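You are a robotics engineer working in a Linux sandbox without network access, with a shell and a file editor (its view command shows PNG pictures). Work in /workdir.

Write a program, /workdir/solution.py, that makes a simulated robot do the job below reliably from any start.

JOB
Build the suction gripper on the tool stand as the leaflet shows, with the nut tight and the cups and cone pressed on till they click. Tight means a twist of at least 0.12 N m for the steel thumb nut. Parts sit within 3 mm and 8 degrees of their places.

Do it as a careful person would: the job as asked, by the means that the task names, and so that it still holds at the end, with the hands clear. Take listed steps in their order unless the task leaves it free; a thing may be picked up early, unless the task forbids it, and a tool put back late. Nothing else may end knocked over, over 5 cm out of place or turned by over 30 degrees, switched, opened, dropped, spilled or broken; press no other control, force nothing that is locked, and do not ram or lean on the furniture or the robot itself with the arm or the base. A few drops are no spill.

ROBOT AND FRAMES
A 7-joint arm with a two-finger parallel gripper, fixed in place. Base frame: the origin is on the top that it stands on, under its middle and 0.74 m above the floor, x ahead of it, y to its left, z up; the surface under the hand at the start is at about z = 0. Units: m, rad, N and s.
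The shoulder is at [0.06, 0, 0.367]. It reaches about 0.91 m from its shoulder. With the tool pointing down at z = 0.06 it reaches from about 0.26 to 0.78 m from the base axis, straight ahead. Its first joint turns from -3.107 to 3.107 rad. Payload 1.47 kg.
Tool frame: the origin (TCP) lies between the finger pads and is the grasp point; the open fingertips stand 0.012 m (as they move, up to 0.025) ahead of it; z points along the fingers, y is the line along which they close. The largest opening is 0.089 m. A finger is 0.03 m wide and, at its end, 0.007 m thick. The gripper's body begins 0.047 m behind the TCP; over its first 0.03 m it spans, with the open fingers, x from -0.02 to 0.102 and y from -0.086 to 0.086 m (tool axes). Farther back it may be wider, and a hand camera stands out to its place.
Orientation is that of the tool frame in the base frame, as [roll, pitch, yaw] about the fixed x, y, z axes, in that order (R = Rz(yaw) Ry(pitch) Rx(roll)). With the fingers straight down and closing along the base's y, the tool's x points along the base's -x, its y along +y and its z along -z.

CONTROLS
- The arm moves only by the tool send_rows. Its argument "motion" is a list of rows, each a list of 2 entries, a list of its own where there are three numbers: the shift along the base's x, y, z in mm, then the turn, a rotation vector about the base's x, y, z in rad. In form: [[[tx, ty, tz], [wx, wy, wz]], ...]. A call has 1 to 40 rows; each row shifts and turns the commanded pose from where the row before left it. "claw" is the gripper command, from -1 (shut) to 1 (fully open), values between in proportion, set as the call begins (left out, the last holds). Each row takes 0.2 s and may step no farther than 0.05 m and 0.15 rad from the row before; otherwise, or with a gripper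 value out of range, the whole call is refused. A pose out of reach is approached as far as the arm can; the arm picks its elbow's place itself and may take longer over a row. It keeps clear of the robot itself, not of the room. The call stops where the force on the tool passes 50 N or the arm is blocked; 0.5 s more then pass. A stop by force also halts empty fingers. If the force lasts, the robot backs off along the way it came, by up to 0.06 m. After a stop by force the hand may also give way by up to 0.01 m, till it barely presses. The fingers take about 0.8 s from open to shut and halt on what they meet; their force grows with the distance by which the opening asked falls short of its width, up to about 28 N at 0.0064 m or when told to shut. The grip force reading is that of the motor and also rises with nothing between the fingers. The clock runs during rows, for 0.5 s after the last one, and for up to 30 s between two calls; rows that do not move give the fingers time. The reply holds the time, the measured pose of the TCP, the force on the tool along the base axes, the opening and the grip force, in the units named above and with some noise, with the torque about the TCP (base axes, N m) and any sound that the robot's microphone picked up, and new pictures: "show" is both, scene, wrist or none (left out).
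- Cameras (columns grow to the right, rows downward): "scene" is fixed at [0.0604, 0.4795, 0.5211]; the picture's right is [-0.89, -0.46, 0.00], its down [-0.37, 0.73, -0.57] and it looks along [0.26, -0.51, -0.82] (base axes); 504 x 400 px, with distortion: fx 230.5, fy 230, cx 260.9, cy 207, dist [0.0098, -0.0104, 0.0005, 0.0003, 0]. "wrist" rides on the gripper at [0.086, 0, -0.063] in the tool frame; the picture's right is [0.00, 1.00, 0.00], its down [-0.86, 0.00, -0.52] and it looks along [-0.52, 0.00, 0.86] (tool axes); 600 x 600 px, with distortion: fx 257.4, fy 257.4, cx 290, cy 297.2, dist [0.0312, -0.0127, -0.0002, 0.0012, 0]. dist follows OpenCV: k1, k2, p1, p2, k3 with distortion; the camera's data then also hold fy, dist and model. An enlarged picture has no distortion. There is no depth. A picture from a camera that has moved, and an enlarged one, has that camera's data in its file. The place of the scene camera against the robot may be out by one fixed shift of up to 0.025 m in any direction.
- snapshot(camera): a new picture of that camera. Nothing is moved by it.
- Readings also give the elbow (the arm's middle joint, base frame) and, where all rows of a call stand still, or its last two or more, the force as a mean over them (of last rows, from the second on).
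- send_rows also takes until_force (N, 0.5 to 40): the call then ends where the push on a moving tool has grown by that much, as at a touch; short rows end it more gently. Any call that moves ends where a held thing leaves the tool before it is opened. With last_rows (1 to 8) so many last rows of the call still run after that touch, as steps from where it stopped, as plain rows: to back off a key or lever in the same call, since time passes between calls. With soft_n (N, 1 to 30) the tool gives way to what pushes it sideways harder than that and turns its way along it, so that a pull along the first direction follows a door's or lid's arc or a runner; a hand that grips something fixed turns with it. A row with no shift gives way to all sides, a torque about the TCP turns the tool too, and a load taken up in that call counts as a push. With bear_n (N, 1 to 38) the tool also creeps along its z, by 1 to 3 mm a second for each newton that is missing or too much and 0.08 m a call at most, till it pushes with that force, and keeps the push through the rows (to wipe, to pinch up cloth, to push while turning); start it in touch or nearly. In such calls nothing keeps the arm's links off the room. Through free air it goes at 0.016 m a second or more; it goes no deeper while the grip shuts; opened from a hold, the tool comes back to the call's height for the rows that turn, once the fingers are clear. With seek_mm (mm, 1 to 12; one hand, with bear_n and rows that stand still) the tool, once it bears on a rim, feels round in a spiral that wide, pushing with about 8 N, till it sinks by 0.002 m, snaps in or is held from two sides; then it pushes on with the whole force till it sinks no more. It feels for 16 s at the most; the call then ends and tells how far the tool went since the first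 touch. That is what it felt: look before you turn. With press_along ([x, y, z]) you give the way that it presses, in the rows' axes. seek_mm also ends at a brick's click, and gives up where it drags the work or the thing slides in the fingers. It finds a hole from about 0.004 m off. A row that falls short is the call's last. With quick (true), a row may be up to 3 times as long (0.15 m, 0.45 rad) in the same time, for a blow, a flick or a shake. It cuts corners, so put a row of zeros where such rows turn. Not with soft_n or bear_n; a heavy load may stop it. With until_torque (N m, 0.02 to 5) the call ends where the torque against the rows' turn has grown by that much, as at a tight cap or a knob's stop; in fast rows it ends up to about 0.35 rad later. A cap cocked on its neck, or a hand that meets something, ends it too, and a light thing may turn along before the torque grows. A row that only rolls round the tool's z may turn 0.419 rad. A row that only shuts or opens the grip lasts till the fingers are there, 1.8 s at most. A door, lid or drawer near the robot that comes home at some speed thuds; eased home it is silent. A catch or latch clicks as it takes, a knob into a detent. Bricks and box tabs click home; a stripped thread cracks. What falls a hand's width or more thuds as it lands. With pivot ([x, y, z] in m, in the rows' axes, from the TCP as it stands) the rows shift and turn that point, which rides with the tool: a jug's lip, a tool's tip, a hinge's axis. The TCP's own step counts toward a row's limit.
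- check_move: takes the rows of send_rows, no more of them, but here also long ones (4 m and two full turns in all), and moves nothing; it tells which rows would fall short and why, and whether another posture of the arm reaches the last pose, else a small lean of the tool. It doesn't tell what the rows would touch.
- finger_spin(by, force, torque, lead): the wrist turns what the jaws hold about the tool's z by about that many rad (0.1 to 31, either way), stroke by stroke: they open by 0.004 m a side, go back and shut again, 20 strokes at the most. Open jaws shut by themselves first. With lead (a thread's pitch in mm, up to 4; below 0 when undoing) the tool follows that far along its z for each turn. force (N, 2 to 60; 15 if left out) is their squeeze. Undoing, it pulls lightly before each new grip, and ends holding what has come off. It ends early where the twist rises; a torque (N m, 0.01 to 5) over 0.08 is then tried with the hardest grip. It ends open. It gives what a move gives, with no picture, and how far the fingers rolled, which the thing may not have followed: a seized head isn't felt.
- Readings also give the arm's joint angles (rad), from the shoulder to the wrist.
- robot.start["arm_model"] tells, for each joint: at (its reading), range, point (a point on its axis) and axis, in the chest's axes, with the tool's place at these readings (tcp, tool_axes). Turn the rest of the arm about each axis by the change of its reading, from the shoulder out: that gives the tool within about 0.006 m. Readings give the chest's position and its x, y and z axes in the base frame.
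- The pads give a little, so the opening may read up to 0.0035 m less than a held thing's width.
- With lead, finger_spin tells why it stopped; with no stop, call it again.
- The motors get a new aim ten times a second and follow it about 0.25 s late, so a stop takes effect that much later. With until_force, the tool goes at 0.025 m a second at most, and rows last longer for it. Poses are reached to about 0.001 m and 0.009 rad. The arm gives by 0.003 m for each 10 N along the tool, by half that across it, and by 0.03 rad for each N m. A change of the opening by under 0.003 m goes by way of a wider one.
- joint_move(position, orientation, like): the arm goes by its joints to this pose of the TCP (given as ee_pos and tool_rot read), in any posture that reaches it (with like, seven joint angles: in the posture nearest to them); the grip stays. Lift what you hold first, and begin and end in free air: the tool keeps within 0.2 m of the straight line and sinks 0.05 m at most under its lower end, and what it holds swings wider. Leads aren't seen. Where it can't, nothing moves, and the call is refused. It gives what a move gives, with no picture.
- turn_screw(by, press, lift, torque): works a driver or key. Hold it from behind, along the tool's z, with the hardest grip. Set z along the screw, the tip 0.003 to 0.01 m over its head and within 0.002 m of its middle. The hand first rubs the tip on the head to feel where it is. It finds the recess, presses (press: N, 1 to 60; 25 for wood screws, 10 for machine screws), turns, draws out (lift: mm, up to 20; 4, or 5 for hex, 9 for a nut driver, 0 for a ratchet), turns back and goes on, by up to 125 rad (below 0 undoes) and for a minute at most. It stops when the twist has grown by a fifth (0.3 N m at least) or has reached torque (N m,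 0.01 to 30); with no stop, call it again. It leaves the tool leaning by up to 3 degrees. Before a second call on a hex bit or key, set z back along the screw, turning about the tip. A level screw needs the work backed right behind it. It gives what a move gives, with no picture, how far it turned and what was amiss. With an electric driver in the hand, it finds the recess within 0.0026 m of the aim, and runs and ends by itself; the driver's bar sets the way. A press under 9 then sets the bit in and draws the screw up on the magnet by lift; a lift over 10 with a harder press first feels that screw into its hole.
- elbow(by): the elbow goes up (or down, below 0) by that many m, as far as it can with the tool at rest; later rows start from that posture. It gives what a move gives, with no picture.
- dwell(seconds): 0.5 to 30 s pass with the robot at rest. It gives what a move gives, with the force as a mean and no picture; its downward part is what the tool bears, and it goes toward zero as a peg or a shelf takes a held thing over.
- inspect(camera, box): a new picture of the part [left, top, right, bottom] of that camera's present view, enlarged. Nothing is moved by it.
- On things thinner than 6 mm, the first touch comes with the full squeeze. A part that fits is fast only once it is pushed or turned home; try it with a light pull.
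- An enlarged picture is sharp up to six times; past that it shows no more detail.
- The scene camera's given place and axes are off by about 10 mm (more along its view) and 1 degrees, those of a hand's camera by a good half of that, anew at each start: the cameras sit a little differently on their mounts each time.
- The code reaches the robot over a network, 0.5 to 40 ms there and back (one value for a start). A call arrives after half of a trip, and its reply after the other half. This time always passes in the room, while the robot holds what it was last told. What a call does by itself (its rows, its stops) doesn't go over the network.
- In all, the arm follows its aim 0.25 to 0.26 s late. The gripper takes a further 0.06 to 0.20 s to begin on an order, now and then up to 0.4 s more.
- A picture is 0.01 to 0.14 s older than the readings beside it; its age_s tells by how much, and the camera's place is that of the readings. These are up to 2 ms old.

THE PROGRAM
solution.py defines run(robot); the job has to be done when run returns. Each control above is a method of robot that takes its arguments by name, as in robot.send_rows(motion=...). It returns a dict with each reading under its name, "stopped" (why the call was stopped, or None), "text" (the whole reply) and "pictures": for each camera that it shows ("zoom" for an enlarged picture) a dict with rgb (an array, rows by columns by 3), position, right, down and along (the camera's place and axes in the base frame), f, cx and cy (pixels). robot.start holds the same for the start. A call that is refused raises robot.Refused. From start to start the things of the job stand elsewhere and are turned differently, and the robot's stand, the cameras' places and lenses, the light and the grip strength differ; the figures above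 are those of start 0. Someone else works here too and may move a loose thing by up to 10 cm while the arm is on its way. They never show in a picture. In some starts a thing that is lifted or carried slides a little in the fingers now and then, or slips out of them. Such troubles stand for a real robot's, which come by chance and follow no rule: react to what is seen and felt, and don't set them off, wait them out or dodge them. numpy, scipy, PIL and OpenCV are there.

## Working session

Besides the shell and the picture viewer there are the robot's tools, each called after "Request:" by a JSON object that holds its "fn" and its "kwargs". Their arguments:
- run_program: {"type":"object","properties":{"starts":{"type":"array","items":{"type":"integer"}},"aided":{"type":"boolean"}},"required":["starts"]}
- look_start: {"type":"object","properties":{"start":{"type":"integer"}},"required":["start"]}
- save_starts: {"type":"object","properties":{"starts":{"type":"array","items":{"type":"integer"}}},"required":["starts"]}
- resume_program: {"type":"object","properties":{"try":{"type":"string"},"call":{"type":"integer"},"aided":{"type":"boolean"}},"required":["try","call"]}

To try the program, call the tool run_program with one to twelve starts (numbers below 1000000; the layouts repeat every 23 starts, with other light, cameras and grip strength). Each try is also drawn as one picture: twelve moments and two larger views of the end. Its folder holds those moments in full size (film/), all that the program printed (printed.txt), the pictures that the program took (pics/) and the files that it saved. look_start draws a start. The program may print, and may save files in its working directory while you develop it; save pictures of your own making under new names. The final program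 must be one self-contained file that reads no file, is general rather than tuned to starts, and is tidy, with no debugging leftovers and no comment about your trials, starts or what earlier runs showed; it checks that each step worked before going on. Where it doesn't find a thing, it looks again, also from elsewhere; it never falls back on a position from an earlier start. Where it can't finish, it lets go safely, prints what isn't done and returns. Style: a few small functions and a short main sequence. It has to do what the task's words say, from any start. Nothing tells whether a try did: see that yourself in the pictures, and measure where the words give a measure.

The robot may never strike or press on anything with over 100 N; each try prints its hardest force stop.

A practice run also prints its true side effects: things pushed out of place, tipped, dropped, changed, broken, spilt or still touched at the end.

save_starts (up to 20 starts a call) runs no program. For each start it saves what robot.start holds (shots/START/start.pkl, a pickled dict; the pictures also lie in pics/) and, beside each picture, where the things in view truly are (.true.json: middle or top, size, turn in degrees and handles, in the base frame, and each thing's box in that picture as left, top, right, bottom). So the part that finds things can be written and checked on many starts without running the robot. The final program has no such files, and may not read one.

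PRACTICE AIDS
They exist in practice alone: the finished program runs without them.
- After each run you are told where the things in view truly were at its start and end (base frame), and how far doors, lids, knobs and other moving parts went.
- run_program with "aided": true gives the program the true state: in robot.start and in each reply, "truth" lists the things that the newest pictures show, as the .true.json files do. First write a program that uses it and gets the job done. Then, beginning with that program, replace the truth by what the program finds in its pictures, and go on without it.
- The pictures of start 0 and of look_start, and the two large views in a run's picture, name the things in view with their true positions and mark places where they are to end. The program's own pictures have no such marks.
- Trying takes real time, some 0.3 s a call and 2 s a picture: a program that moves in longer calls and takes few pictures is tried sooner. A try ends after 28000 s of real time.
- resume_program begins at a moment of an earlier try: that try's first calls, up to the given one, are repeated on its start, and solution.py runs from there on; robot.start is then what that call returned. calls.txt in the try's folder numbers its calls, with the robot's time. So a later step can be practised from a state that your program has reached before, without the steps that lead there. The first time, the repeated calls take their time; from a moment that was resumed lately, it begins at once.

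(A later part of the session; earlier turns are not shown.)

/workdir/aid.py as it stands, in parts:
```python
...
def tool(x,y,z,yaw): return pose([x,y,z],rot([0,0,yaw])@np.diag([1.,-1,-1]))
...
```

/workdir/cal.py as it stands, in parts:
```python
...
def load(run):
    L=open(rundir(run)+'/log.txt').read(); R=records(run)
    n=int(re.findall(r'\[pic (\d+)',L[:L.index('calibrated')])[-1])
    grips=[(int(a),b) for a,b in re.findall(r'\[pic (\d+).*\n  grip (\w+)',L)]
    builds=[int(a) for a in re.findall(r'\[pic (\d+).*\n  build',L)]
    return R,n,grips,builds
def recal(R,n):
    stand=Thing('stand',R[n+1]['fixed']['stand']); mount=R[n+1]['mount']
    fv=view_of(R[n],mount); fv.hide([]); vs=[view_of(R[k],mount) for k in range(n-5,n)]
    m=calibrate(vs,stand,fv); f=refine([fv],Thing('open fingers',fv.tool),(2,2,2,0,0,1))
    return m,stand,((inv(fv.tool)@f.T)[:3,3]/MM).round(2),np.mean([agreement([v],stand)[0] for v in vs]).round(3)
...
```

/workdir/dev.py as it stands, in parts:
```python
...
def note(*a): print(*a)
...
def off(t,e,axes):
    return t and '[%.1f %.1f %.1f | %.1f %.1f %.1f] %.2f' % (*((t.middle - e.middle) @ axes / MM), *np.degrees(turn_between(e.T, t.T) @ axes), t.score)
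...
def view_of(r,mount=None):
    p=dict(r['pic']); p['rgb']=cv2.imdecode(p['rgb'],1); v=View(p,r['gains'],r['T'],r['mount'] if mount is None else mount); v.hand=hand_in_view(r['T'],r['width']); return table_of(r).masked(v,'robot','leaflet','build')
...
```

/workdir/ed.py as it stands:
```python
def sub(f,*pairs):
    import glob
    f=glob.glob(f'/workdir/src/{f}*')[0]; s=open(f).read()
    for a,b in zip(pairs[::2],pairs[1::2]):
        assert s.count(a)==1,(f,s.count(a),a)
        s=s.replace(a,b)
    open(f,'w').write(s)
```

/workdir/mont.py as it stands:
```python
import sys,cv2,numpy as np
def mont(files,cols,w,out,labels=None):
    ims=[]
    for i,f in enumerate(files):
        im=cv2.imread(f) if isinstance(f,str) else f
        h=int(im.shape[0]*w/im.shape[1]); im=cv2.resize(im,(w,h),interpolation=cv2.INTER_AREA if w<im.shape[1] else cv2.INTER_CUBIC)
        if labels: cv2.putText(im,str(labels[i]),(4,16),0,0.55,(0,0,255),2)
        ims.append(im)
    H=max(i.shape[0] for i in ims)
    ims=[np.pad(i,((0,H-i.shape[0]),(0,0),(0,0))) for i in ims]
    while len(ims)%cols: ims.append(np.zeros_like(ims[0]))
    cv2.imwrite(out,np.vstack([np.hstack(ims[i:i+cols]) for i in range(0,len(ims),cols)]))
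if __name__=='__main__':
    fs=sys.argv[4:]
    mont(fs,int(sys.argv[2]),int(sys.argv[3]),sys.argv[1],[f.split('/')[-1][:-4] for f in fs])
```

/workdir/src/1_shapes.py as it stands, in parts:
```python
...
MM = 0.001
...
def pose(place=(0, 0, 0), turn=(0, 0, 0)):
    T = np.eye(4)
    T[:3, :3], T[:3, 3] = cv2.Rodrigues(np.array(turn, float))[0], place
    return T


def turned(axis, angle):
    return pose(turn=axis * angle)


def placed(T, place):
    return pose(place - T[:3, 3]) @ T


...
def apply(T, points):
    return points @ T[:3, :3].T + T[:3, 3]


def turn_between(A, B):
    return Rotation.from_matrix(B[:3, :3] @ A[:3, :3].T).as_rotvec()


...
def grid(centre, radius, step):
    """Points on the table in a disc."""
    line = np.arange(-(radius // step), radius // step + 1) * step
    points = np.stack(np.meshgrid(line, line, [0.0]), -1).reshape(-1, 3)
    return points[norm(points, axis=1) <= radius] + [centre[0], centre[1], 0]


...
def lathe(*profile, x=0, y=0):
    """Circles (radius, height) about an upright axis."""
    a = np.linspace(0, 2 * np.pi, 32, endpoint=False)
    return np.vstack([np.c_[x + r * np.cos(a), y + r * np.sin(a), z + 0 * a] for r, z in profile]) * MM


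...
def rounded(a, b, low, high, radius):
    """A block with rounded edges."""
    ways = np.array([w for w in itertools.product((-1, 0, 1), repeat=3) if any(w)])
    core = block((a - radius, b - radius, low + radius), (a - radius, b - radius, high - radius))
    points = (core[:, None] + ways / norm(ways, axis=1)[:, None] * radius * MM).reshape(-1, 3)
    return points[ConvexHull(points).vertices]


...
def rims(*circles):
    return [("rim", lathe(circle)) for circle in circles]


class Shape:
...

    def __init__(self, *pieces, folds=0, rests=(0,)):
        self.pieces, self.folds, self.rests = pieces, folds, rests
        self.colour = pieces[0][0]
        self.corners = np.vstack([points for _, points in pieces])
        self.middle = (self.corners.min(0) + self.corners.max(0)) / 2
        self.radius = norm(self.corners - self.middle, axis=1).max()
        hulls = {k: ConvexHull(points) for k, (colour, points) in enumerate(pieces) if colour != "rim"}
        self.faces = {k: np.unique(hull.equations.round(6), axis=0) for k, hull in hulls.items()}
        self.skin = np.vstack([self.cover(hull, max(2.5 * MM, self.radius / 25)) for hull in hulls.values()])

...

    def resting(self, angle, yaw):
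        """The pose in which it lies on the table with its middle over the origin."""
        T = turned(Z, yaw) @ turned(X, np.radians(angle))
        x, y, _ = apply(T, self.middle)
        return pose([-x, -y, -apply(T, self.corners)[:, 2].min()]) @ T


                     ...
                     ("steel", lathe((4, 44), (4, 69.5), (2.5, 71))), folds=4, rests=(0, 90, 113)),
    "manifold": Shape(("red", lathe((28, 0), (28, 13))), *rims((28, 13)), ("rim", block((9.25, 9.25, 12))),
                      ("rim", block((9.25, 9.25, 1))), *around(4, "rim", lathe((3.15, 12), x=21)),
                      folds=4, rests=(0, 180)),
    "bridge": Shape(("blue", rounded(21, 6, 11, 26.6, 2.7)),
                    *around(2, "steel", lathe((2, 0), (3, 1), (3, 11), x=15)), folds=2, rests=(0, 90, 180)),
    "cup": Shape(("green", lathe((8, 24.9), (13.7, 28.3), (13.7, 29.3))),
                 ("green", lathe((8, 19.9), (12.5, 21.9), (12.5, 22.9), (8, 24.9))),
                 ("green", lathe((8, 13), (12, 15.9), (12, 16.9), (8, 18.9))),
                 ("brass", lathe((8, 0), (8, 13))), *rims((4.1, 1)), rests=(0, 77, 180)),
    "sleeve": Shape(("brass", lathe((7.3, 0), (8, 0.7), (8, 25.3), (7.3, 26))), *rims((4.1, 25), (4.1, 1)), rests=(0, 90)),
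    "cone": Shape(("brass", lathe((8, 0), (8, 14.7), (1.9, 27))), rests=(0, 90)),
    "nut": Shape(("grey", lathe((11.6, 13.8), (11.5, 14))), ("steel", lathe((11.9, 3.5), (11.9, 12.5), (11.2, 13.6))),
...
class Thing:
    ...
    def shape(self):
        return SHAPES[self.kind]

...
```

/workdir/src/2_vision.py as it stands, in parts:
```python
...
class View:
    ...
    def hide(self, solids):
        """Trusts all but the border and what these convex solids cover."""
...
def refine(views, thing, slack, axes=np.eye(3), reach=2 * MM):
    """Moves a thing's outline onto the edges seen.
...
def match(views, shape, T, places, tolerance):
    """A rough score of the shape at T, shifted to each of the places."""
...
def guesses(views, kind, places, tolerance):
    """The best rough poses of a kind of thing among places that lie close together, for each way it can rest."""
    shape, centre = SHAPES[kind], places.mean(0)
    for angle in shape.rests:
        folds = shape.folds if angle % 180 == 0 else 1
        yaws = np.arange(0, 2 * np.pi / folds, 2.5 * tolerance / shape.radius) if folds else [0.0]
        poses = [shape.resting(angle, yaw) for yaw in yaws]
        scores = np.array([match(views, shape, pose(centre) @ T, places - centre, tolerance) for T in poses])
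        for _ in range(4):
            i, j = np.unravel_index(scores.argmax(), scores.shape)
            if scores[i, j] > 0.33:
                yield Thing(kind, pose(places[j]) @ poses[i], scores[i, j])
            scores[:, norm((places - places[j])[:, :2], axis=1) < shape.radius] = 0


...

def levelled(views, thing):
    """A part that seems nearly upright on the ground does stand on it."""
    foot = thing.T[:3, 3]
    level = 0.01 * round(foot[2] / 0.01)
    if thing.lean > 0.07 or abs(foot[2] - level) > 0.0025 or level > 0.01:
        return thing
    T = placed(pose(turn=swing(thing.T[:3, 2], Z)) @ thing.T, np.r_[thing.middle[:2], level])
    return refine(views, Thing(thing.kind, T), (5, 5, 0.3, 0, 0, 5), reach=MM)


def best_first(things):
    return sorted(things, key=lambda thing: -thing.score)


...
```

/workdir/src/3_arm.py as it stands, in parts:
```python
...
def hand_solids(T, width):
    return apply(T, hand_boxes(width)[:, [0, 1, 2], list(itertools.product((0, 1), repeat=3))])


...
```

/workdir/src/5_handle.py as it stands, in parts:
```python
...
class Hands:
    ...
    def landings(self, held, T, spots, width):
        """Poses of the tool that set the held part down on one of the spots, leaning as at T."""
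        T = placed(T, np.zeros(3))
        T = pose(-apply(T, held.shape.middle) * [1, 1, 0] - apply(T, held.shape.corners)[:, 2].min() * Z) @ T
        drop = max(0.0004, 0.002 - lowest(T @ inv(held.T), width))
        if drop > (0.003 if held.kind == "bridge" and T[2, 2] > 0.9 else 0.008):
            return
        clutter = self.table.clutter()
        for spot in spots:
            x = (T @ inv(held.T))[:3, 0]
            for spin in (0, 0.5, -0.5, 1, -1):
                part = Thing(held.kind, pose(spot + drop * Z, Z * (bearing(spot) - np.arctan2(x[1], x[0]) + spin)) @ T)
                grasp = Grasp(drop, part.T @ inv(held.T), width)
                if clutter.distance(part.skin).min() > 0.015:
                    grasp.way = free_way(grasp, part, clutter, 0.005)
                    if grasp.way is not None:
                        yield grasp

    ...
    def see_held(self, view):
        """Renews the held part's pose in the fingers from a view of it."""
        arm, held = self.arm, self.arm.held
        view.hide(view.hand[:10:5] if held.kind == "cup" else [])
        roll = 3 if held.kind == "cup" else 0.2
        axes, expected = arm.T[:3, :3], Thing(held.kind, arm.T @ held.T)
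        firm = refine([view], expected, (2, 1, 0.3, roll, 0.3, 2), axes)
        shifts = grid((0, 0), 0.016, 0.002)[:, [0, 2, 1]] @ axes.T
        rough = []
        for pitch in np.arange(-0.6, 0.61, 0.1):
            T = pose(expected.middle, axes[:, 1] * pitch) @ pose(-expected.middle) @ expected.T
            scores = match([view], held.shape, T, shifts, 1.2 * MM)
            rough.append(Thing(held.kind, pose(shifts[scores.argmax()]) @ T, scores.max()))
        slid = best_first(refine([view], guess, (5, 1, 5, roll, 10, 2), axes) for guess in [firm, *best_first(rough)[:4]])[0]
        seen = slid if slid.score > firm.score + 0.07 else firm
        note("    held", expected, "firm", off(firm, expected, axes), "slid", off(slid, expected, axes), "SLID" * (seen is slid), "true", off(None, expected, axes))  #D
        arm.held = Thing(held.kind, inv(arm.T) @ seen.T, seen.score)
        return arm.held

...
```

```bash
cd /workdir && python3 - <<'E'
from ed import sub
sub('1','rounded(21, 6, 11, 26.6, 2.7)','rounded(21, 6, 10.9, 26.5, 3.3)',
'(13.7, 28.3), (13.7, 29.3)','(14, 28.8), (14, 29.2)',
'lathe((7.3, 0), (8, 0.7), (8, 25.3), (7.3, 26))), *rims((4.1, 25), (4.1, 1)), rests','lathe((7.2, 0), (8, 0.7), (8, 25.6), (7.2, 26.3))), *rims((4.25, 25.1), (4.25, 1.2)),\n                    rests',
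'(8, 14.7), (1.9, 27)','(8, 15.1), (2.1, 26.8)',
'lathe((28, 0), (28, 13))), *rims((28, 13))','lathe((28.1, 0), (28.1, 13))), *rims((28, 13))',
'folds=4, rests=(0, 180))','folds=4, rests=(0, 90, 180))',
'folds=2, rests=(0, 90, 180))','folds=2, rests=(0, 90, 180), on_end=True)',
'rests=(0, 77, 180)','rests=(0, 81, 180)',
'''folds=0, rests=(0,)):
        self.pieces, self.folds, self.rests = pieces, folds, rests
        self.colour = pieces[0][0]
''','''folds=0, rests=(0,), on_end=False):
        self.pieces, self.folds, self.colour = pieces, folds, pieces[0][0]
        self.rests = [turned(X, np.radians(angle)) for angle in rests] + [turned(Y, np.pi / 2)] * on_end
''',
'''    def resting(self, angle, yaw):
        """The pose in which it lies on the table with its middle over the origin."""
        T = turned(Z, yaw) @ turned(X, np.radians(angle))
''','''    def resting(self, T):
        """The pose, turned as T is, in which it lies on the table with its middle over the origin."""
''')
sub('2','''    for angle in shape.rests:
        folds = shape.folds if angle % 180 == 0 else 1
''','''    for rest in shape.rests:
        folds = shape.folds if abs(rest[2, 2]) > 0.99 else 1
''','shape.resting(angle, yaw)','shape.resting(turned(Z, yaw) @ rest)')
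sub('5','''        T = placed(T, np.zeros(3))
        T = pose(-apply(T, held.shape.middle) * [1, 1, 0] - apply(T, held.shape.corners)[:, 2].min() * Z) @ T
''','''        T = held.shape.resting(T)
''')
s=open('src/5_handle.py').read()
a=s.index('        view.hide(view.hand[:10:5]'); b=s.index('        arm.held = Thing(held.kind, inv(arm.T) @ seen.T')
s=s[:a]+'''        view.hide(hand_solids(arm.T, arm.width - 0.002)[:10:5])
        seen = find_in_fingers(view, Thing(held.kind, arm.T @ held.T))
'''+s[b:]
open('src/5_handle.py','w').write(s)
sub('2','''def levelled(''','''def find_in_fingers(view, expected):
    """Where a held part is, allowing that it may have slid or swivelled between the pads."""
    axes, roll, rough = view.tool[:3, :3], 3 if expected.kind == "cup" else 0.3, []
    shifts = grid((0, 0), 0.014, 1.5 * MM)[:, [0, 2, 1]] @ axes.T
    for pitch in np.arange(-0.6, 0.61, 0.075):
        T = pose(expected.middle, axes[:, 1] * pitch) @ pose(-expected.middle) @ expected.T
        scores = match([view], expected.shape, T, shifts, 0.9 * MM)
        rough.append(Thing(expected.kind, pose(shifts[scores.argmax()]) @ T, scores.max()))
    firm = refine([view], expected, (2, 1, 0.3, roll, 0.3, 2), axes)
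    slid = max((refine([view], guess, (8, 1, 8, roll, 20, 2), axes, 1.5 * MM) for guess in [firm, *best_first(rough)[:7]]),
               key=lambda thing: thing.score * thing.length ** 0.25)
    seen = slid if slid.score > firm.score + 0.04 else firm
    note("    held", expected, "firm", off(firm, expected, axes), "slid", off(slid, expected, axes), "SLID" * (seen is slid), "true", off(None, expected, axes))  #D
    return seen


def levelled(''')
E
cat > t2.py <<'E'
from cal import *
import dev
rng=np.random.default_rng(0); res={}
for s in (3,1,5,17):
    R,n,grips,builds=load(s); m=recal(R,n)[0]; cnt={}
    for k,kind in grips:
        r=R.get(k+1)
        if not(r and r['held']): continue
        cnt[kind]=cnt.get(kind,0)+1
        if cnt[kind]>4: continue
        v=view_of(r,m); v.hide(hand_solids(r['T'],r['width']-0.002)[:10:5]); e=Thing(kind,r['T']@r['held'][1]); ax=r['T'][:3,:3]
        dev.note=lambda *a: 'SLID' in a and print(s,k+1,*a)
        t=find_in_fingers(v,e); dev.note=lambda *a:0
        for _ in range(2):
            d=rng.uniform(-1,1,3)*[6,6,.25]
            e2=Thing(kind,pose(t.middle+ax@[d[0],0,d[1]]*MM,ax[:,1]*d[2])@pose(-t.middle)@t.T); u=find_in_fingers(v,e2)
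            res.setdefault(kind,[]).append([*((u.T-t.T)[:3,3]@ax/MM),np.degrees(turn_between(t.T,u.T)@ax[:,1]),t.score,u.score])
for k,a in res.items():
    a=np.array(a); print(k,len(a),'median',np.median(a,0).round(2),'max',abs(a[:,:4]).max(0).round(1),'min score',a[:,4].min().round(2),'bad',(abs(a[:,0])>1).sum())
E
time python3 t2.py
```

```text
3 77     held bridge(331.8 -38.0 131.5 y44.8 l0.3 s0.00) firm [-0.0 0.1 0.0 | -0.0 0.0 0.4] 0.45 slid [1.8 -0.1 14.2 | -0.4 38.0 1.3] 0.52 SLID true None
3 98     held sleeve(414.2 42.5 136.0 y7.1 l0.2 s0.00) firm [0.1 0.1 -0.1 | -0.0 0.0 0.0] 0.49 slid [3.8 0.2 5.3 | 0.2 -36.9 0.4] 0.68 SLID true None
3 105     held sleeve(301.3 -65.1 131.6 y-55.3 l0.3 s0.00) firm [-0.4 0.0 -0.0 | 0.0 0.0 0.0] 0.52 slid [4.7 -0.3 3.6 | 0.1 -39.1 0.2] 0.84 SLID true None
3 112     held sleeve(302.5 44.1 131.6 y-85.6 l0.3 s0.00) firm [-0.2 -0.0 0.0 | 0.0 -0.0 0.0] 0.49 slid [5.3 -0.2 3.0 | 0.1 -38.0 0.2] 0.79 SLID true None
3 119     held sleeve(412.7 -70.0 134.4 y-90.9 l0.5 s0.00) firm [0.3 -0.1 -0.0 | 0.0 0.0 0.0] 0.50 slid [-9.2 0.3 10.3 | -0.0 13.9 0.1] 0.56 SLID true None
3 154     held cone(355.6 -10.6 132.3 y27.6 l0.4 s0.00) firm [-0.5 0.1 0.1 | -0.0 -0.1 -0.0] 0.69 slid [-3.1 0.1 2.6 | -0.0 2.7 -0.0] 0.75 SLID true None
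1 22     held sleeve(339.9 -399.5 63.6 y-15.0 l0.2 s0.00) firm [0.0 -0.2 0.0 | 0.0 -0.0 -0.0] 0.44 slid [1.8 -0.2 7.4 | -0.0 -34.9 -0.1] 0.86 SLID true None
1 34     held sleeve(278.7 -419.5 59.1 y-152.5 l90.1 s0.00) firm [-0.3 0.0 -0.0 | 0.0 -0.0 0.2] 0.59 slid [-3.6 0.0 4.4 | 0.1 -8.1 0.2] 0.63 SLID true None
1 94     held sleeve(324.7 -261.2 132.9 y45.4 l0.1 s0.00) firm [0.0 0.0 0.0 | -0.0 -0.0 -0.0] 0.45 slid [1.7 -0.1 7.5 | 0.1 -35.0 0.4] 0.83 SLID true None
1 101     held sleeve(166.7 -260.9 133.1 y-17.8 l0.1 s0.00) firm [0.4 -0.1 0.1 | 0.0 -0.0 0.0] 0.44 slid [1.6 -0.0 8.4 | -0.0 -34.5 -0.0] 0.85 SLID true None
1 162     held cone(300.9 -420.1 63.0 y-57.4 l0.3 s0.00) firm [-0.1 -0.1 0.1 | 0.0 -0.1 0.1] 0.60 slid [-5.1 -0.1 9.3 | 0.0 -7.3 0.1] 0.78 SLID true None
1 166     held cone(245.8 -264.2 134.5 y5.1 l0.3 s0.00) firm [-0.2 0.0 0.1 | -0.0 -0.1 0.1] 0.65 slid [-2.7 0.0 2.8 | -0.0 2.4 0.0] 0.71 SLID true None
5 111     held sleeve(414.7 43.0 130.6 y-23.0 l0.3 s0.00) firm [0.2 0.2 0.0 | -0.0 -0.0 -0.0] 0.59 slid [2.2 0.5 7.4 | 0.2 -35.8 0.5] 0.82 SLID true None
5 118     held sleeve(301.7 -69.9 133.7 y-15.7 l0.2 s0.00) firm [0.1 0.1 0.0 | -0.0 -0.0 0.0] 0.51 slid [3.0 0.1 6.1 | 0.1 -34.5 0.5] 0.80 SLID true None
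5 125     held sleeve(302.6 43.4 132.2 y50.3 l0.1 s0.00) firm [-0.9 0.0 -0.1 | -0.0 0.0 -0.1] 0.57 slid [0.9 0.5 7.4 | -0.1 -36.8 -0.3] 0.82 SLID true None
17 70     held bridge(208.4 -312.2 133.0 y179.3 l0.2 s0.00) firm [0.0 -0.2 0.0 | 0.0 0.0 -0.1] 0.41 slid [2.7 0.2 13.2 | -0.2 37.6 0.4] 0.47 SLID true None
cup 28 median [-0.51 -0.    0.45 -0.26  0.82  0.83] max [0.9 0.1 0.9 1.6] min score 0.61 bad 0
bridge 32 median [-0.1   0.01  0.35 -0.1   0.49  0.51] max [17.7  0.6 12.4 45.9] min score 0.39 bad 12
adapter 8 median [ 0.3   0.01 -0.01  1.47  0.8   0.81] max [0.7 0.1 0.8 1.8] min score 0.7 bad 0
cross 8 median [ 0.17 -0.01 -0.18  0.05  0.62  0.62] max [0.2 0.  0.3 0.1] min score 0.6 bad 0
manifold 8 median [-0.2  -0.    0.19 -0.24  0.91  0.91] max [0.4 0.  0.3 0.3] min score 0.87 bad 0
nut 10 median [-0.73  0.01  0.6  -0.5   0.79  0.8 ] max [1.1 0.1 1.1 1.2] min score 0.73 bad 2
sleeve 24 median [-0.66  0.01  0.83 -0.02  0.81  0.83] max [3.3 0.6 6.1 8.5] min score 0.56 bad 13
cone 6 median [-0.83 -0.01  1.39  1.07  0.75  0.74] max [ 3.3  0.2  8.5 11.2] min score 0.71 bad 3
real	0m50.882s
user	0m49.790s
sys	0m0.453s
```

```bash
cd /workdir && ls && wc -l src/* && cat src/1_shapes.py && cat mk.sh ed.py
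```

```text
__pycache__
aid.py
base.py
cal.py
dev.py
ed.py
geo.py
geo0.pkl
geo1.pkl
geo2.py
geo3.py
ins.py
jumps.py
mk.sh
mont.py
pics
runs
shots
show.py
solution.py
src
src_v1
start0
t1.py
t2.py
t3.py
t4.py
t5.py
t6.py
t7.py
t8.py
t9.py
view
vis0.py
x1.py
  230 src/1_shapes.py
  294 src/2_vision.py
  222 src/3_arm.py
  208 src/4_table.py
  225 src/5_handle.py
  242 src/6_job.py
   28 src/debug.py
 1449 total
"""Builds the suction gripper on the tool stand, in the order of the leaflet.

Things are found by fitting their outlines to pictures of the hand camera. Each part is first brought
upright and within easy reach, then picked, lined up with its seat in one picture and fitted by feel.
"""
import itertools
from contextlib import suppress
from dataclasses import dataclass

import cv2
import numpy as np
from numpy.linalg import inv, norm
from scipy.spatial import ConvexHull, cKDTree
from scipy.spatial.transform import Rotation

MM = 0.001
X, Y, Z = np.eye(3)


class Trouble(Exception):
    """A step did not work out."""


# ---------------------------------------------------------------- poses

def pose(place=(0, 0, 0), turn=(0, 0, 0)):
    T = np.eye(4)
    T[:3, :3], T[:3, 3] = cv2.Rodrigues(np.array(turn, float))[0], place
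    return T


def turned(axis, angle):
    return pose(turn=axis * angle)


def placed(T, place):
    return pose(place - T[:3, 3]) @ T


def raised(T, height):
    return pose(Z * height) @ T


def apply(T, points):
    return points @ T[:3, :3].T + T[:3, 3]


def turn_between(A, B):
    return Rotation.from_matrix(B[:3, :3] @ A[:3, :3].T).as_rotvec()


def swing(a, b):
    """The shortest turn that takes the unit vector a to b, as a rotation vector."""
    axis = np.cross(a, b)
    return axis / (norm(axis) + 1e-12) * np.arctan2(norm(axis), a @ b)


def wrap(angle, period=2 * np.pi):
    return (angle + period / 2) % period - period / 2


def grid(centre, radius, step):
    """Points on the table in a disc."""
    line = np.arange(-(radius // step), radius // step + 1) * step
    points = np.stack(np.meshgrid(line, line, [0.0]), -1).reshape(-1, 3)
    return points[norm(points, axis=1) <= radius] + [centre[0], centre[1], 0]


# ---------------------------------------------------------------- shapes (given in mm)

def lathe(*profile, x=0, y=0):
    """Circles (radius, height) about an upright axis."""
    a = np.linspace(0, 2 * np.pi, 32, endpoint=False)
    return np.vstack([np.c_[x + r * np.cos(a), y + r * np.sin(a), z + 0 * a] for r, z in profile]) * MM


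def block(*profile, x=0, y=0):
    """Rectangles (half length, half width, height) about an upright axis."""
    signs = (1, 1), (-1, 1), (-1, -1), (1, -1)
    return np.array([(x + i * a, y + j * b, z) for a, b, z in profile for i, j in signs]) * MM


def rounded(a, b, low, high, radius):
    """A block with rounded edges."""
    ways = np.array([w for w in itertools.product((-1, 0, 1), repeat=3) if any(w)])
    core = block((a - radius, b - radius, low + radius), (a - radius, b - radius, high - radius))
    points = (core[:, None] + ways / norm(ways, axis=1)[:, None] * radius * MM).reshape(-1, 3)
    return points[ConvexHull(points).vertices]


def around(count, colour, points):
    return [(colour, apply(turned(Z, 2 * np.pi * k / count), points)) for k in range(count)]


def rims(*circles):
    return [("rim", lathe(circle)) for circle in circles]


class Shape:
    """Convex solids of given colours and the rims of holes in them.

    folds: the symmetry about z (0: round). rests: the angles about x, in degrees, at which it can lie.
    """

    def __init__(self, *pieces, folds=0, rests=(0,), on_end=False):
        self.pieces, self.folds, self.colour = pieces, folds, pieces[0][0]
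        self.rests = [turned(X, np.radians(angle)) for angle in rests] + [turned(Y, np.pi / 2)] * on_end
        self.corners = np.vstack([points for _, points in pieces])
        self.middle = (self.corners.min(0) + self.corners.max(0)) / 2
        self.radius = norm(self.corners - self.middle, axis=1).max()
        hulls = {k: ConvexHull(points) for k, (colour, points) in enumerate(pieces) if colour != "rim"}
        self.faces = {k: np.unique(hull.equations.round(6), axis=0) for k, hull in hulls.items()}
        self.skin = np.vstack([self.cover(hull, max(2.5 * MM, self.radius / 25)) for hull in hulls.values()])

    @staticmethod
    def cover(hull, spacing):
        """Points all over a solid's surface."""
        points = [hull.points]
        for a, b, c in hull.points[hull.simplices]:
            n = int(max(norm(b - a), norm(c - a), norm(c - b)) / spacing) + 1
            i, j = np.tril_indices(n + 1)
            points.append(a + np.outer(i / n, b - a) + np.outer(j / n, c - b))
        points = np.vstack(points)
        return points[np.unique((points / spacing).round(), axis=0, return_index=True)[1]]

    def holds(self, points, depth):
        """Which points lie deeper than that inside."""
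        return np.any([(points @ F[:, :3].T + F[:, 3]).max(1) < -depth for F in self.faces.values()], axis=0)

    def outline(self, T, count):
        """Visible edges of the shape at T in a camera's frame: points, tangents and the colours inside them."""
        starts, steps, owner = [], [], []
        for k, (colour, points) in enumerate(self.pieces):
            if colour != "rim":
                C = apply(T, points)
                points = points[cv2.convexHull(np.float32(C[:, :2] / C[:, 2:] / MM), returnPoints=False).ravel()]
            starts.append(points)
            steps.append(np.roll(points, -1, 0) - points)
            owner += [k] * len(points)
        starts, steps = np.vstack(starts), np.vstack(steps)
        lengths = norm(steps, axis=1)
        at = (np.arange(count) + 0.5) / count * lengths.sum()
        edge = np.searchsorted(lengths.cumsum(), at)
        tangents, owner = steps[edge] / lengths[edge, None], np.array(owner)[edge]
        points = starts[edge] + steps[edge] - tangents * (lengths.cumsum()[edge] - at)[:, None]
        colours = np.array([colour for colour, _ in self.pieces])[owner]
        eye, seen = inv(T)[:3, 3], np.ones(count, bool)
        slack = np.where(colours == "rim", 1.1 * MM, -0.1 * MM)[:, None]
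        for k, F in self.faces.items():
            near, far = points @ F[:, :3].T + F[:, 3] + slack, F[:, :3] @ eye + F[:, 3]
            cut = near / (near - far + 1e-12)
            enters, leaves = np.where(near > far, cut, 0).max(1).clip(0), np.where(near < far, cut, 1).min(1)
            seen &= (enters >= leaves) | (owner == k)
        return points[seen], tangents[seen], colours[seen]

    def resting(self, T):
        """The pose, turned as T is, in which it lies on the table with its middle over the origin."""
        x, y, _ = apply(T, self.middle)
        return pose([-x, -y, -apply(T, self.corners)[:, 2].min()]) @ T


ARM = np.vstack([lathe((11, 0), (11, 10), x=x) for x in (-79, 79)])
SHAPES = {
    "leaflet": Shape(("light", np.vstack([block((2, 210, 0)), block((2, 210, 263), x=137)])), folds=1),
    "leaflet zone": Shape(("light", np.vstack([block((120, 225, 0), x=105), block((20, 225, 280), x=140)]))),
    "open fingers": Shape(*[("dark", block((14.25, 3.9, -20), (14.25, 3.9, 11.5), y=y)) for y in (-48.8, 48.8)]),
    "wall": Shape(("light", block((5, 1000, 0), (5, 1000, 1000)))),
    "robot": Shape(("dark", block((145, 173, 63), (145, 173, 102), x=2, y=50)), ("grey", lathe((105, 0), (105, 63))),
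                   ("light", lathe((65, 102), (65, 420), x=60)), ("dark", lathe((32, 102), (32, 700), x=-100, y=170))),
    "board": Shape(("light", block((107, 48, 0), (107, 48, 10))),
                   *[("light", lathe((4, 10), (3, 18), x=x, y=y)) for x in (-88, -29, 29, 88) for y in (-27, 27)],
                   folds=2),
    "rest": Shape(("dark", block((86, 25, 0), (86, 25, 6))),
                  *[("dark", block((a, 25, 6), (a, 25, 17), x=x))
                    for a, x in ((8.7, -77.3), (18, -43.5), (18, 0), (18, 43.5), (8.7, 77.3))], folds=2),
    "stand": Shape(("dark", rounded(54.65, 54.65, 0, 10, 1.2)), ("steel", lathe((20, 10), (20, 33), (19, 34))),
                   ("steel", block((8, 8, 34), (8, 8, 43.5), (6.5, 6.5, 45))),
                   *around(4, "steel", lathe((4.4, 10), (4.4, 12.5), (3.9, 13), x=43, y=43)), folds=4),
    "cross": Shape(("light", block((22, 22, 0), (22, 22, 10))), *around(4, "light", ARM)[:2],
                   *around(4, "steel", lathe((8, 10), (8, 22.5), x=51)),
                   *around(4, "steel", lathe((4, 10), (4, 48.5), (2.5, 50), x=79)),
                   *around(4, "rim", lathe((3.15, 22), x=51)), ("rim", block((9.2, 9.2, 9))), folds=4),
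    "adapter": Shape(("dark", lathe((25, 0), (25, 20.9), (23.9, 22))),
                     ("steel", block((9, 9, 22), (9, 9, 42.5), (7.5, 7.5, 44))),
                     ("steel", lathe((4, 44), (4, 69.5), (2.5, 71))), folds=4, rests=(0, 90, 113)),
    "manifold": Shape(("red", lathe((28.1, 0), (28.1, 13))), *rims((28, 13)), ("rim", block((9.25, 9.25, 12))),
                      ("rim", block((9.25, 9.25, 1))), *around(4, "rim", lathe((3.15, 12), x=21)),
                      folds=4, rests=(0, 90, 180)),
    "bridge": Shape(("blue", rounded(21, 6, 10.9, 26.5, 3.3)),
                    *around(2, "steel", lathe((2, 0), (3, 1), (3, 11), x=15)), folds=2, rests=(0, 90, 180), on_end=True),
    "cup": Shape(("green", lathe((8, 24.9), (14, 28.8), (14, 29.2))),
                 ("green", lathe((8, 19.9), (12.5, 21.9), (12.5, 22.9), (8, 24.9))),
                 ("green", lathe((8, 13), (12, 15.9), (12, 16.9), (8, 18.9))),
                 ("brass", lathe((8, 0), (8, 13))), *rims((4.1, 1)), rests=(0, 81, 180)),
    "sleeve": Shape(("brass", lathe((7.2, 0), (8, 0.7), (8, 25.6), (7.2, 26.3))), *rims((4.25, 25.1), (4.25, 1.2)),
                    rests=(0, 90)),
    "cone": Shape(("brass", lathe((8, 0), (8, 15.1), (2.1, 26.8))), rests=(0, 90)),
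    "nut": Shape(("grey", lathe((11.6, 13.8), (11.5, 14))), ("steel", lathe((11.9, 3.5), (11.9, 12.5), (11.2, 13.6))),
                 ("steel", lathe((7.8, 0), (7.8, 3.5))), *rims((5.15, 14), (5.15, 0)), rests=(0, 90, 180)),
}


@dataclass(eq=False)
class Thing:
    kind: str
    T: np.ndarray
    score: float = 0.0
    length: float = 0.0

    @property
    def shape(self):
        return SHAPES[self.kind]

    @property
    def middle(self):
        return apply(self.T, self.shape.middle)

    @property
    def skin(self):
        return apply(self.T, self.shape.skin)

    @property
    def solids(self):
        return [apply(self.T, points) for colour, points in self.shape.pieces if colour != "rim"]

    @property
    def lean(self):
        return np.arccos(np.clip(self.T[2, 2], -1, 1))


#!/bin/bash
# mk.sh [final | extra.py]
cd /workdir
if [ "$1" = final ]; then cat src/[1-9]*.py | grep -v '#D$' > solution.py; else cat src/[1-9]*.py $1 src/debug.py > solution.py; fi
python3 -m py_compile solution.py && wc -l solution.py
def sub(f,*pairs):
    import glob
    f=glob.glob(f'/workdir/src/{f}*')[0]; s=open(f).read()
    for a,b in zip(pairs[::2],pairs[1::2]):
        assert s.count(a)==1,(f,s.count(a),a)
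        s=s.replace(a,b)
    open(f,'w').write(s)
```

```bash
cd /workdir && cat src/2_vision.py
```

```text
# ---------------------------------------------------------------- pictures

def blur(image, sigma):
    return cv2.GaussianBlur(np.float32(image), (0, 0), sigma)


def ramp(value, zero, one):
    return np.clip((value - zero) / (one - zero), 0, 1)


def sample(image, uv):
    """The image at a two-dimensional array of pixel places."""
    return cv2.remap(image, np.float32(uv), None, cv2.INTER_LINEAR, borderMode=cv2.BORDER_REPLICATE)


def largest_patch(share):
    _, labels, stats, _ = cv2.connectedComponentsWithStats(cv2.morphologyEx(np.uint8(share > 0.7), cv2.MORPH_OPEN, None))
    return np.float32(labels == 1 + stats[1:, cv2.CC_STAT_AREA].argmax())


def white_balance(rgb):
    """Gains that give the table's pale green mat its usual colour."""
    r, g, b = blur(rgb, 2).transpose(2, 0, 1)
    green = 2 * g - r - b
    pale = (g > 90) & (green < 45) & (abs(r - b) < 25)
    mat = pale & (green > np.percentile(green[pale], 97) - 9)
    r, g, b = (np.median(c[mat]) for c in (r, g, b))
    return np.float32([(g - 15) / r, 1, (g - 8) / b])


class View:
    """A picture without distortion, with its camera, its colour classes and the pixels that can be trusted."""

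    def __init__(self, picture, gains, tool, mount):
        self.f, self.centre = picture["f"], np.array([picture["cx"], picture["cy"]]) - 0.5
        self.tool, self.mount = tool, mount
        self.rgb = blur(picture["rgb"] * gains, 0.8).clip(0, 255)
        self.lab = cv2.cvtColor(self.rgb / 255, cv2.COLOR_RGB2Lab) * np.float32([1, 2, 2])
        self.colours = self.classes(blur(self.rgb, 0.8))
        self.hand = []
        self.hide([])

    @staticmethod
    def classes(rgb):
        g = rgb[..., 1]
        r, b = rgb[..., 0] - g, rgb[..., 2] - g
        c = {"green": ramp(r, -26, -36) * ramp(b, 6, -2), "blue": ramp(b, 12, 22) * ramp(r, 0, -10),
             "brass": ramp(b, -12, -22) * ramp(r, -12, -4), "red": ramp(r, 14, 28) * ramp(b + r / 2, -4, 6)}
        plain = 1 - np.max(list(c.values()), axis=0)
        c["mat"] = plain * ramp(r + b, -9, -15) * ramp(abs(r - b + 7), 20, 14)
        c["grey"] = plain - c["mat"]
        level = np.median(g[c["mat"] >= min(0.9, c["mat"].max())])
        c["dark"], c["light"] = c["grey"] * ramp(g / level, 0.8, 0.65), c["grey"] * ramp(g / level, 0.45, 0.6)
        c["steel"] = plain
        return c

    @property
    def T(self):
        return self.tool @ self.mount

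    def pixels(self, points):
        C = apply(inv(self.T), points)
        return C[..., :2] / C[..., 2:].clip(0.01) * self.f + self.centre

    def scale(self, point):
        """Pixels per metre there."""
        return self.f / max(apply(inv(self.T), point)[2], 0.01)

    def hide(self, solids):
        """Trusts all but the border and what these convex solids cover."""
        clear = np.zeros(self.rgb.shape[:2], np.float32)
        clear[3:-3, 3:-3] = 1
        for points in solids:
            points = points[apply(inv(self.T), points)[:, 2] > 0.01]
            if len(points):
                cv2.fillConvexPoly(clear, cv2.convexHull(np.int32(self.pixels(points))), 0)
        self.clear, self.layers = clear, {}

    def shows(self, points):
        return self.at(self.clear, points) > 0.5

    def at(self, image, points):
        """The image's values at these points; 0 beyond its border."""
        u, v = np.int32((self.pixels(points) + 1).clip(0, np.array(image.shape[::-1]) + 1).round()).T
        return np.pad(image, 1)[v, u]

    def evidence(self, shrink):
        """At a smaller size: layers for a nearby edge in each of 8 directions, then one for each colour."""
        if shrink not in self.layers:
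            def small(image):
                return cv2.resize(image, None, fx=1 / shrink, fy=1 / shrink, interpolation=cv2.INTER_AREA)
            gy, gx = np.gradient(small(self.lab), axis=(0, 1))
            xx, yy, xy = (gx * gx).sum(2), (gy * gy).sum(2), (gx * gy).sum(2)
            strength, angle = (xx + yy) / (xx + yy + 12), np.arctan2(2 * xy, xx - yy) / 2
            layers = [blur(cv2.dilate(strength * np.cos(angle - k * np.pi / 8) ** 8, np.ones((3, 3))), 0.8)
                      for k in range(8)]
            layers = np.array(layers + [small(np.float32(c)) for c in self.colours.values()])
            clear = small(self.clear) > 0.9
            self.layers[shrink] = np.where(clear, layers, 0.3).astype(np.float32)
        return self.layers[shrink]

    def outline(self, shape, T, count):
        """A shape's edges here: points, their pixels, outward normals and inner colours."""
        points, tangents, colours = shape.outline(inv(self.T) @ T, count)
        uv = self.pixels(apply(T, points))
        along = self.pixels(apply(T, points + tangents * MM)) - uv
        return apply(T, points), uv, along[:, ::-1] * [1, -1] / (norm(along, axis=1)[:, None] + 1e-9), colours

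    def nearest_edges(self, uv, normals, reach):
        """How many pixels along each normal the likeliest edge lies, and how clear it is (0 to 1)."""
        steps = np.arange(-int(2.5 * reach) - 2, int(2.5 * reach) + 3)
        line, side = uv[:, None] + normals[:, None] * steps[:, None], normals[:, None, ::-1] * [1, -1]
        left, middle, right = (sample(self.lab, line + k * side) for k in (-1, 0, 1))
        profile = (left + middle + right) / 3
        slope = norm(profile[:, 2:] - profile[:, :-2], axis=2)
        a, b, c, steps = slope[:, :-2], slope[:, 1:-1], slope[:, 2:], steps[2:-2]
        clarity = ((b >= a) & (b > c)) * b ** 2 / (b ** 2 + 3 * ((right - left)[:, 2:-2] ** 2).sum(2) + 9)
        best = np.arange(len(uv)), (clarity * b / (b + 8) * np.exp(-0.5 * (steps / reach) ** 2)).argmax(1)
        a, b, c = a[best], b[best], c[best]
        return steps[best[1]] + np.clip(0.5 * (a - c) / (a - 2 * b + c - 1e-9), -0.5, 0.5), clarity[best]


# ---------------------------------------------------------------- finding things

def misfit(view, thing, reach):
    """For each edge point: the point, the way across the line of sight to the edge seen, how far, a weight."""
    points, uv, normals, _ = view.outline(thing.shape, thing.T, 200 + 25 * len(thing.shape.pieces))
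    scale = view.scale(thing.middle)
    reach = max(1.2, reach * scale)
    offset, clarity = view.nearest_edges(uv, normals, reach)
    C = apply(inv(view.T), points)
    ways = np.c_[normals, -(normals * C[:, :2]).sum(1) / C[:, 2]] @ view.T[:3, :3].T
    weight = clarity * view.shows(points) / (1 + (offset / (0.7 * reach)) ** 2)
    return points, ways, offset * C[:, 2] / view.f, weight


def refine(views, thing, slack, axes=np.eye(3), reach=2 * MM):
    """Moves a thing's outline onto the edges seen.

    slack tells how far it may be off along (mm) and about (degrees) the given axes.
    """
    thing, moved = Thing(thing.kind, thing.T), np.zeros(6)
    slack = np.array(slack) * np.repeat([MM, np.pi / 180], 3)
    for reach in np.geomspace(reach, 0.3 * MM, 7):
        H, g = np.eye(6), -moved
        for view in views:
            points, ways, error, weight = misfit(view, thing, reach)
            J = np.c_[ways @ axes, np.cross(points - thing.middle, ways) @ axes] * slack
            weight = weight / (0.8 * MM) ** 2
            H, g = H + J.T @ (J * weight[:, None]), g + J.T @ (weight * error)
        step = np.linalg.solve(H, g)
        moved += step
        shift, turn = (step * slack).reshape(2, 3) @ axes.T
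        thing.T = pose(thing.middle + shift, turn) @ pose(-thing.middle) @ thing.T
    thing.score, thing.length = agreement(views, thing)
    return thing


def calibrate(views, stand, finger_view):
    """Finds how the camera truly sits on the tool, from views of the stand and one of the open fingers."""
    fingers = Thing("open fingers", finger_view.tool)
    for reach in np.geomspace(8 * MM, 0.3 * MM, 30):
        H, g = np.diag([0.3] * 3 + [0.003] * 3 + [0.3] * 3 + [0.003]), np.zeros(10)
        for view, thing in [(view, stand) for view in views] + [(finger_view, fingers)] * bool(reach < 2.5 * MM):
            points, ways, error, weight = misfit(view, thing, reach)
            own, free = ways @ view.T[:3, :3], (1, 1, 0, 1) if thing is stand else (0, 0, 1, 0)
            J = np.c_[-own, np.cross(own, apply(inv(view.T), points)),
                      np.c_[ways, np.cross(points - thing.middle, ways)[:, 2]] * free]
            H, g = H + J.T @ (J * weight[:, None]), g + J.T @ (weight * error)
        step = np.linalg.solve(H, g)
        stand.T, fingers.T = pose([*step[6:8], 0]) @ stand.T @ turned(Z, step[9]), raised(fingers.T, step[8])
        for view in [*views, finger_view]:
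            view.mount = view.mount @ pose(step[:3], step[3:6])
    return finger_view.mount


def agreement(views, thing):
    """How well edges and colours bear the thing out, from 0 to 1, and about how long the edges in view are."""
    edges, colour, seen, length = [], [], [], 0.0
    for view in views:
        points, uv, normals, colours = view.outline(thing.shape, thing.T, 300)
        scale, shown = view.scale(thing.middle), view.shows(points)
        reach = 0.8 + scale * max(0.3 * MM, thing.shape.radius / 150)
        offset, clarity = view.nearest_edges(uv, normals, reach)
        edges += list((clarity * np.exp(-0.5 * (offset / reach) ** 2))[shown])
        seen.append(shown.mean())
        length += shown.sum() * np.median(norm(np.diff(points, axis=0), axis=1))
        for name in set(colours) - {"rim", "steel"}:
            inside = sample(view.colours[name], (uv - normals * (2 * reach + MM * scale))[None])[0]
            colour += list(inside[shown & (colours == name)])
    return np.mean(edges or [0]) * np.mean(colour or [0.8]) ** 0.5 * ramp(max(seen), 0.1, 0.6), length


def match(views, shape, T, places, tolerance):
    """A rough score of the shape at T, shifted to each of the places."""
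    edges, colour = [], []
    for view in views:
        points, _, normals, colours = view.outline(shape, T, 70 + 8 * len(shape.pieces))
        shrink = int(np.clip(round(view.scale(points[0]) * tolerance / 1.6), 1, 10))
        layers, names = view.evidence(shrink), list(view.colours)
        uv = np.float32((view.pixels(points + places[:, None]) + 0.5) / shrink)
        painted = ~np.isin(colours, ("rim", "steel"))
        directions = np.int32((np.arctan2(normals[:, 1], normals[:, 0]) * 8 / np.pi).round()) % 8
        paints = np.int32([8 + names.index(name) for name in colours[painted]])
        for found, layer, where in ((edges, directions, uv), (colour, paints, (uv - 2.5 * normals)[:, painted])):
            where = np.int32(where).clip(0, np.array(layers.shape[:0:-1]) - 1)
            found.append(layers[layer, where[..., 1], where[..., 0]])
    colour = np.hstack(colour)
    return np.hstack(edges).mean(1) * (colour.mean(1) if colour.size else 0.8) ** 0.5


def guesses(views, kind, places, tolerance):
    """The best rough poses of a kind of thing among places that lie close together, for each way it can rest."""
    shape, centre = SHAPES[kind], places.mean(0)
    for rest in shape.rests:
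        folds = shape.folds if abs(rest[2, 2]) > 0.99 else 1
        yaws = np.arange(0, 2 * np.pi / folds, 2.5 * tolerance / shape.radius) if folds else [0.0]
        poses = [shape.resting(turned(Z, yaw) @ rest) for yaw in yaws]
        scores = np.array([match(views, shape, pose(centre) @ T, places - centre, tolerance) for T in poses])
        for _ in range(4):
            i, j = np.unravel_index(scores.argmax(), scores.shape)
            if scores[i, j] > 0.33:
                yield Thing(kind, pose(places[j]) @ poses[i], scores[i, j])
            scores[:, norm((places - places[j])[:, :2], axis=1) < shape.radius] = 0


def find(views, kind, centre, radius, ground):
    """Likely things of a kind within a disc; ground() keeps the places worth trying and gives them their height."""
    shape = SHAPES[kind]
    tolerance = max(1.6 * MM, shape.radius / 22)
    places = ground(grid(centre, radius, 1.4 * tolerance))
    for view in views:
        size = int(shape.radius * view.scale(centre)) // 2 * 2 + 1
        share = cv2.blur(np.float32(view.colours[shape.colour] * view.clear), (size, size))
        places = places[view.at(share, places + min(shape.middle[2], 0.015) * Z) > 0.25]
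    group = np.unique(((places - centre)[:, :2] / (0.3 * views[0].T[2, 3])).round() @ [1, 1000], return_inverse=True)[1]
    rough = [guess for k in set(group) for guess in guesses(views, kind, places[group == k], tolerance)]
    rough = [a for a in rough
             if not any(norm(a.middle - b.middle) < shape.radius and a.score < 0.75 * b.score for b in rough)]
    slack = (20, 20, 3, 2, 2, 20) if len(views) > 1 else (20, 20, 0.5, 0, 0, 20)
    return best_first(refine(views, guess, slack, reach=1.2 * tolerance) for guess in best_first(rough)[:14])


def find_in_fingers(view, expected):
    """Where a held part is, allowing that it may have slid or swivelled between the pads."""
    axes, roll, rough = view.tool[:3, :3], 3 if expected.kind == "cup" else 0.3, []
    shifts = grid((0, 0), 0.014, 1.5 * MM)[:, [0, 2, 1]] @ axes.T
    for pitch in np.arange(-0.6, 0.61, 0.075):
        T = pose(expected.middle, axes[:, 1] * pitch) @ pose(-expected.middle) @ expected.T
        scores = match([view], expected.shape, T, shifts, 0.9 * MM)
        rough.append(Thing(expected.kind, pose(shifts[scores.argmax()]) @ T, scores.max()))
    firm = refine([view], expected, (2, 1, 0.3, roll, 0.3, 2), axes)
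    slid = max((refine([view], guess, (8, 1, 8, roll, 20, 2), axes, 1.5 * MM) for guess in [firm, *best_first(rough)[:7]]),
               key=lambda thing: thing.score * thing.length ** 0.25)
    seen = slid if slid.score > firm.score + 0.04 else firm
    note("    held", expected, "firm", off(firm, expected, axes), "slid", off(slid, expected, axes), "SLID" * (seen is slid), "true", off(None, expected, axes))  #D
    return seen


def levelled(views, thing):
    """A part that seems nearly upright on the ground does stand on it."""
    foot = thing.T[:3, 3]
    level = 0.01 * round(foot[2] / 0.01)
    if thing.lean > 0.07 or abs(foot[2] - level) > 0.0025 or level > 0.01:
        return thing
    T = placed(pose(turn=swing(thing.T[:3, 2], Z)) @ thing.T, np.r_[thing.middle[:2], level])
    return refine(views, Thing(thing.kind, T), (5, 5, 0.3, 0, 0, 5), reach=MM)


def best_first(things):
    return sorted(things, key=lambda thing: -thing.score)


def overlap(a, b):
    """Whether two finds claim the same room."""
    distance = norm(a.middle - b.middle)
    if distance > a.shape.radius + b.shape.radius:
        return False
    return distance < 0.013 or any(p.shape.holds(apply(inv(p.T), q.skin), -MM).mean() > 0.2 for p, q in ((a, b), (b, a)))


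def merit(thing):
    """Among rival finds, one that explains more edges or stands upright is the likelier."""
    return thing.score * thing.length ** 0.25 * (1.1 if thing.lean < 0.3 else 1)


def distinct(things):
    kept = []
    for thing in sorted(things, key=merit, reverse=True):
        if not any(overlap(thing, other) for other in kept):
            kept.append(thing)
    return kept
```

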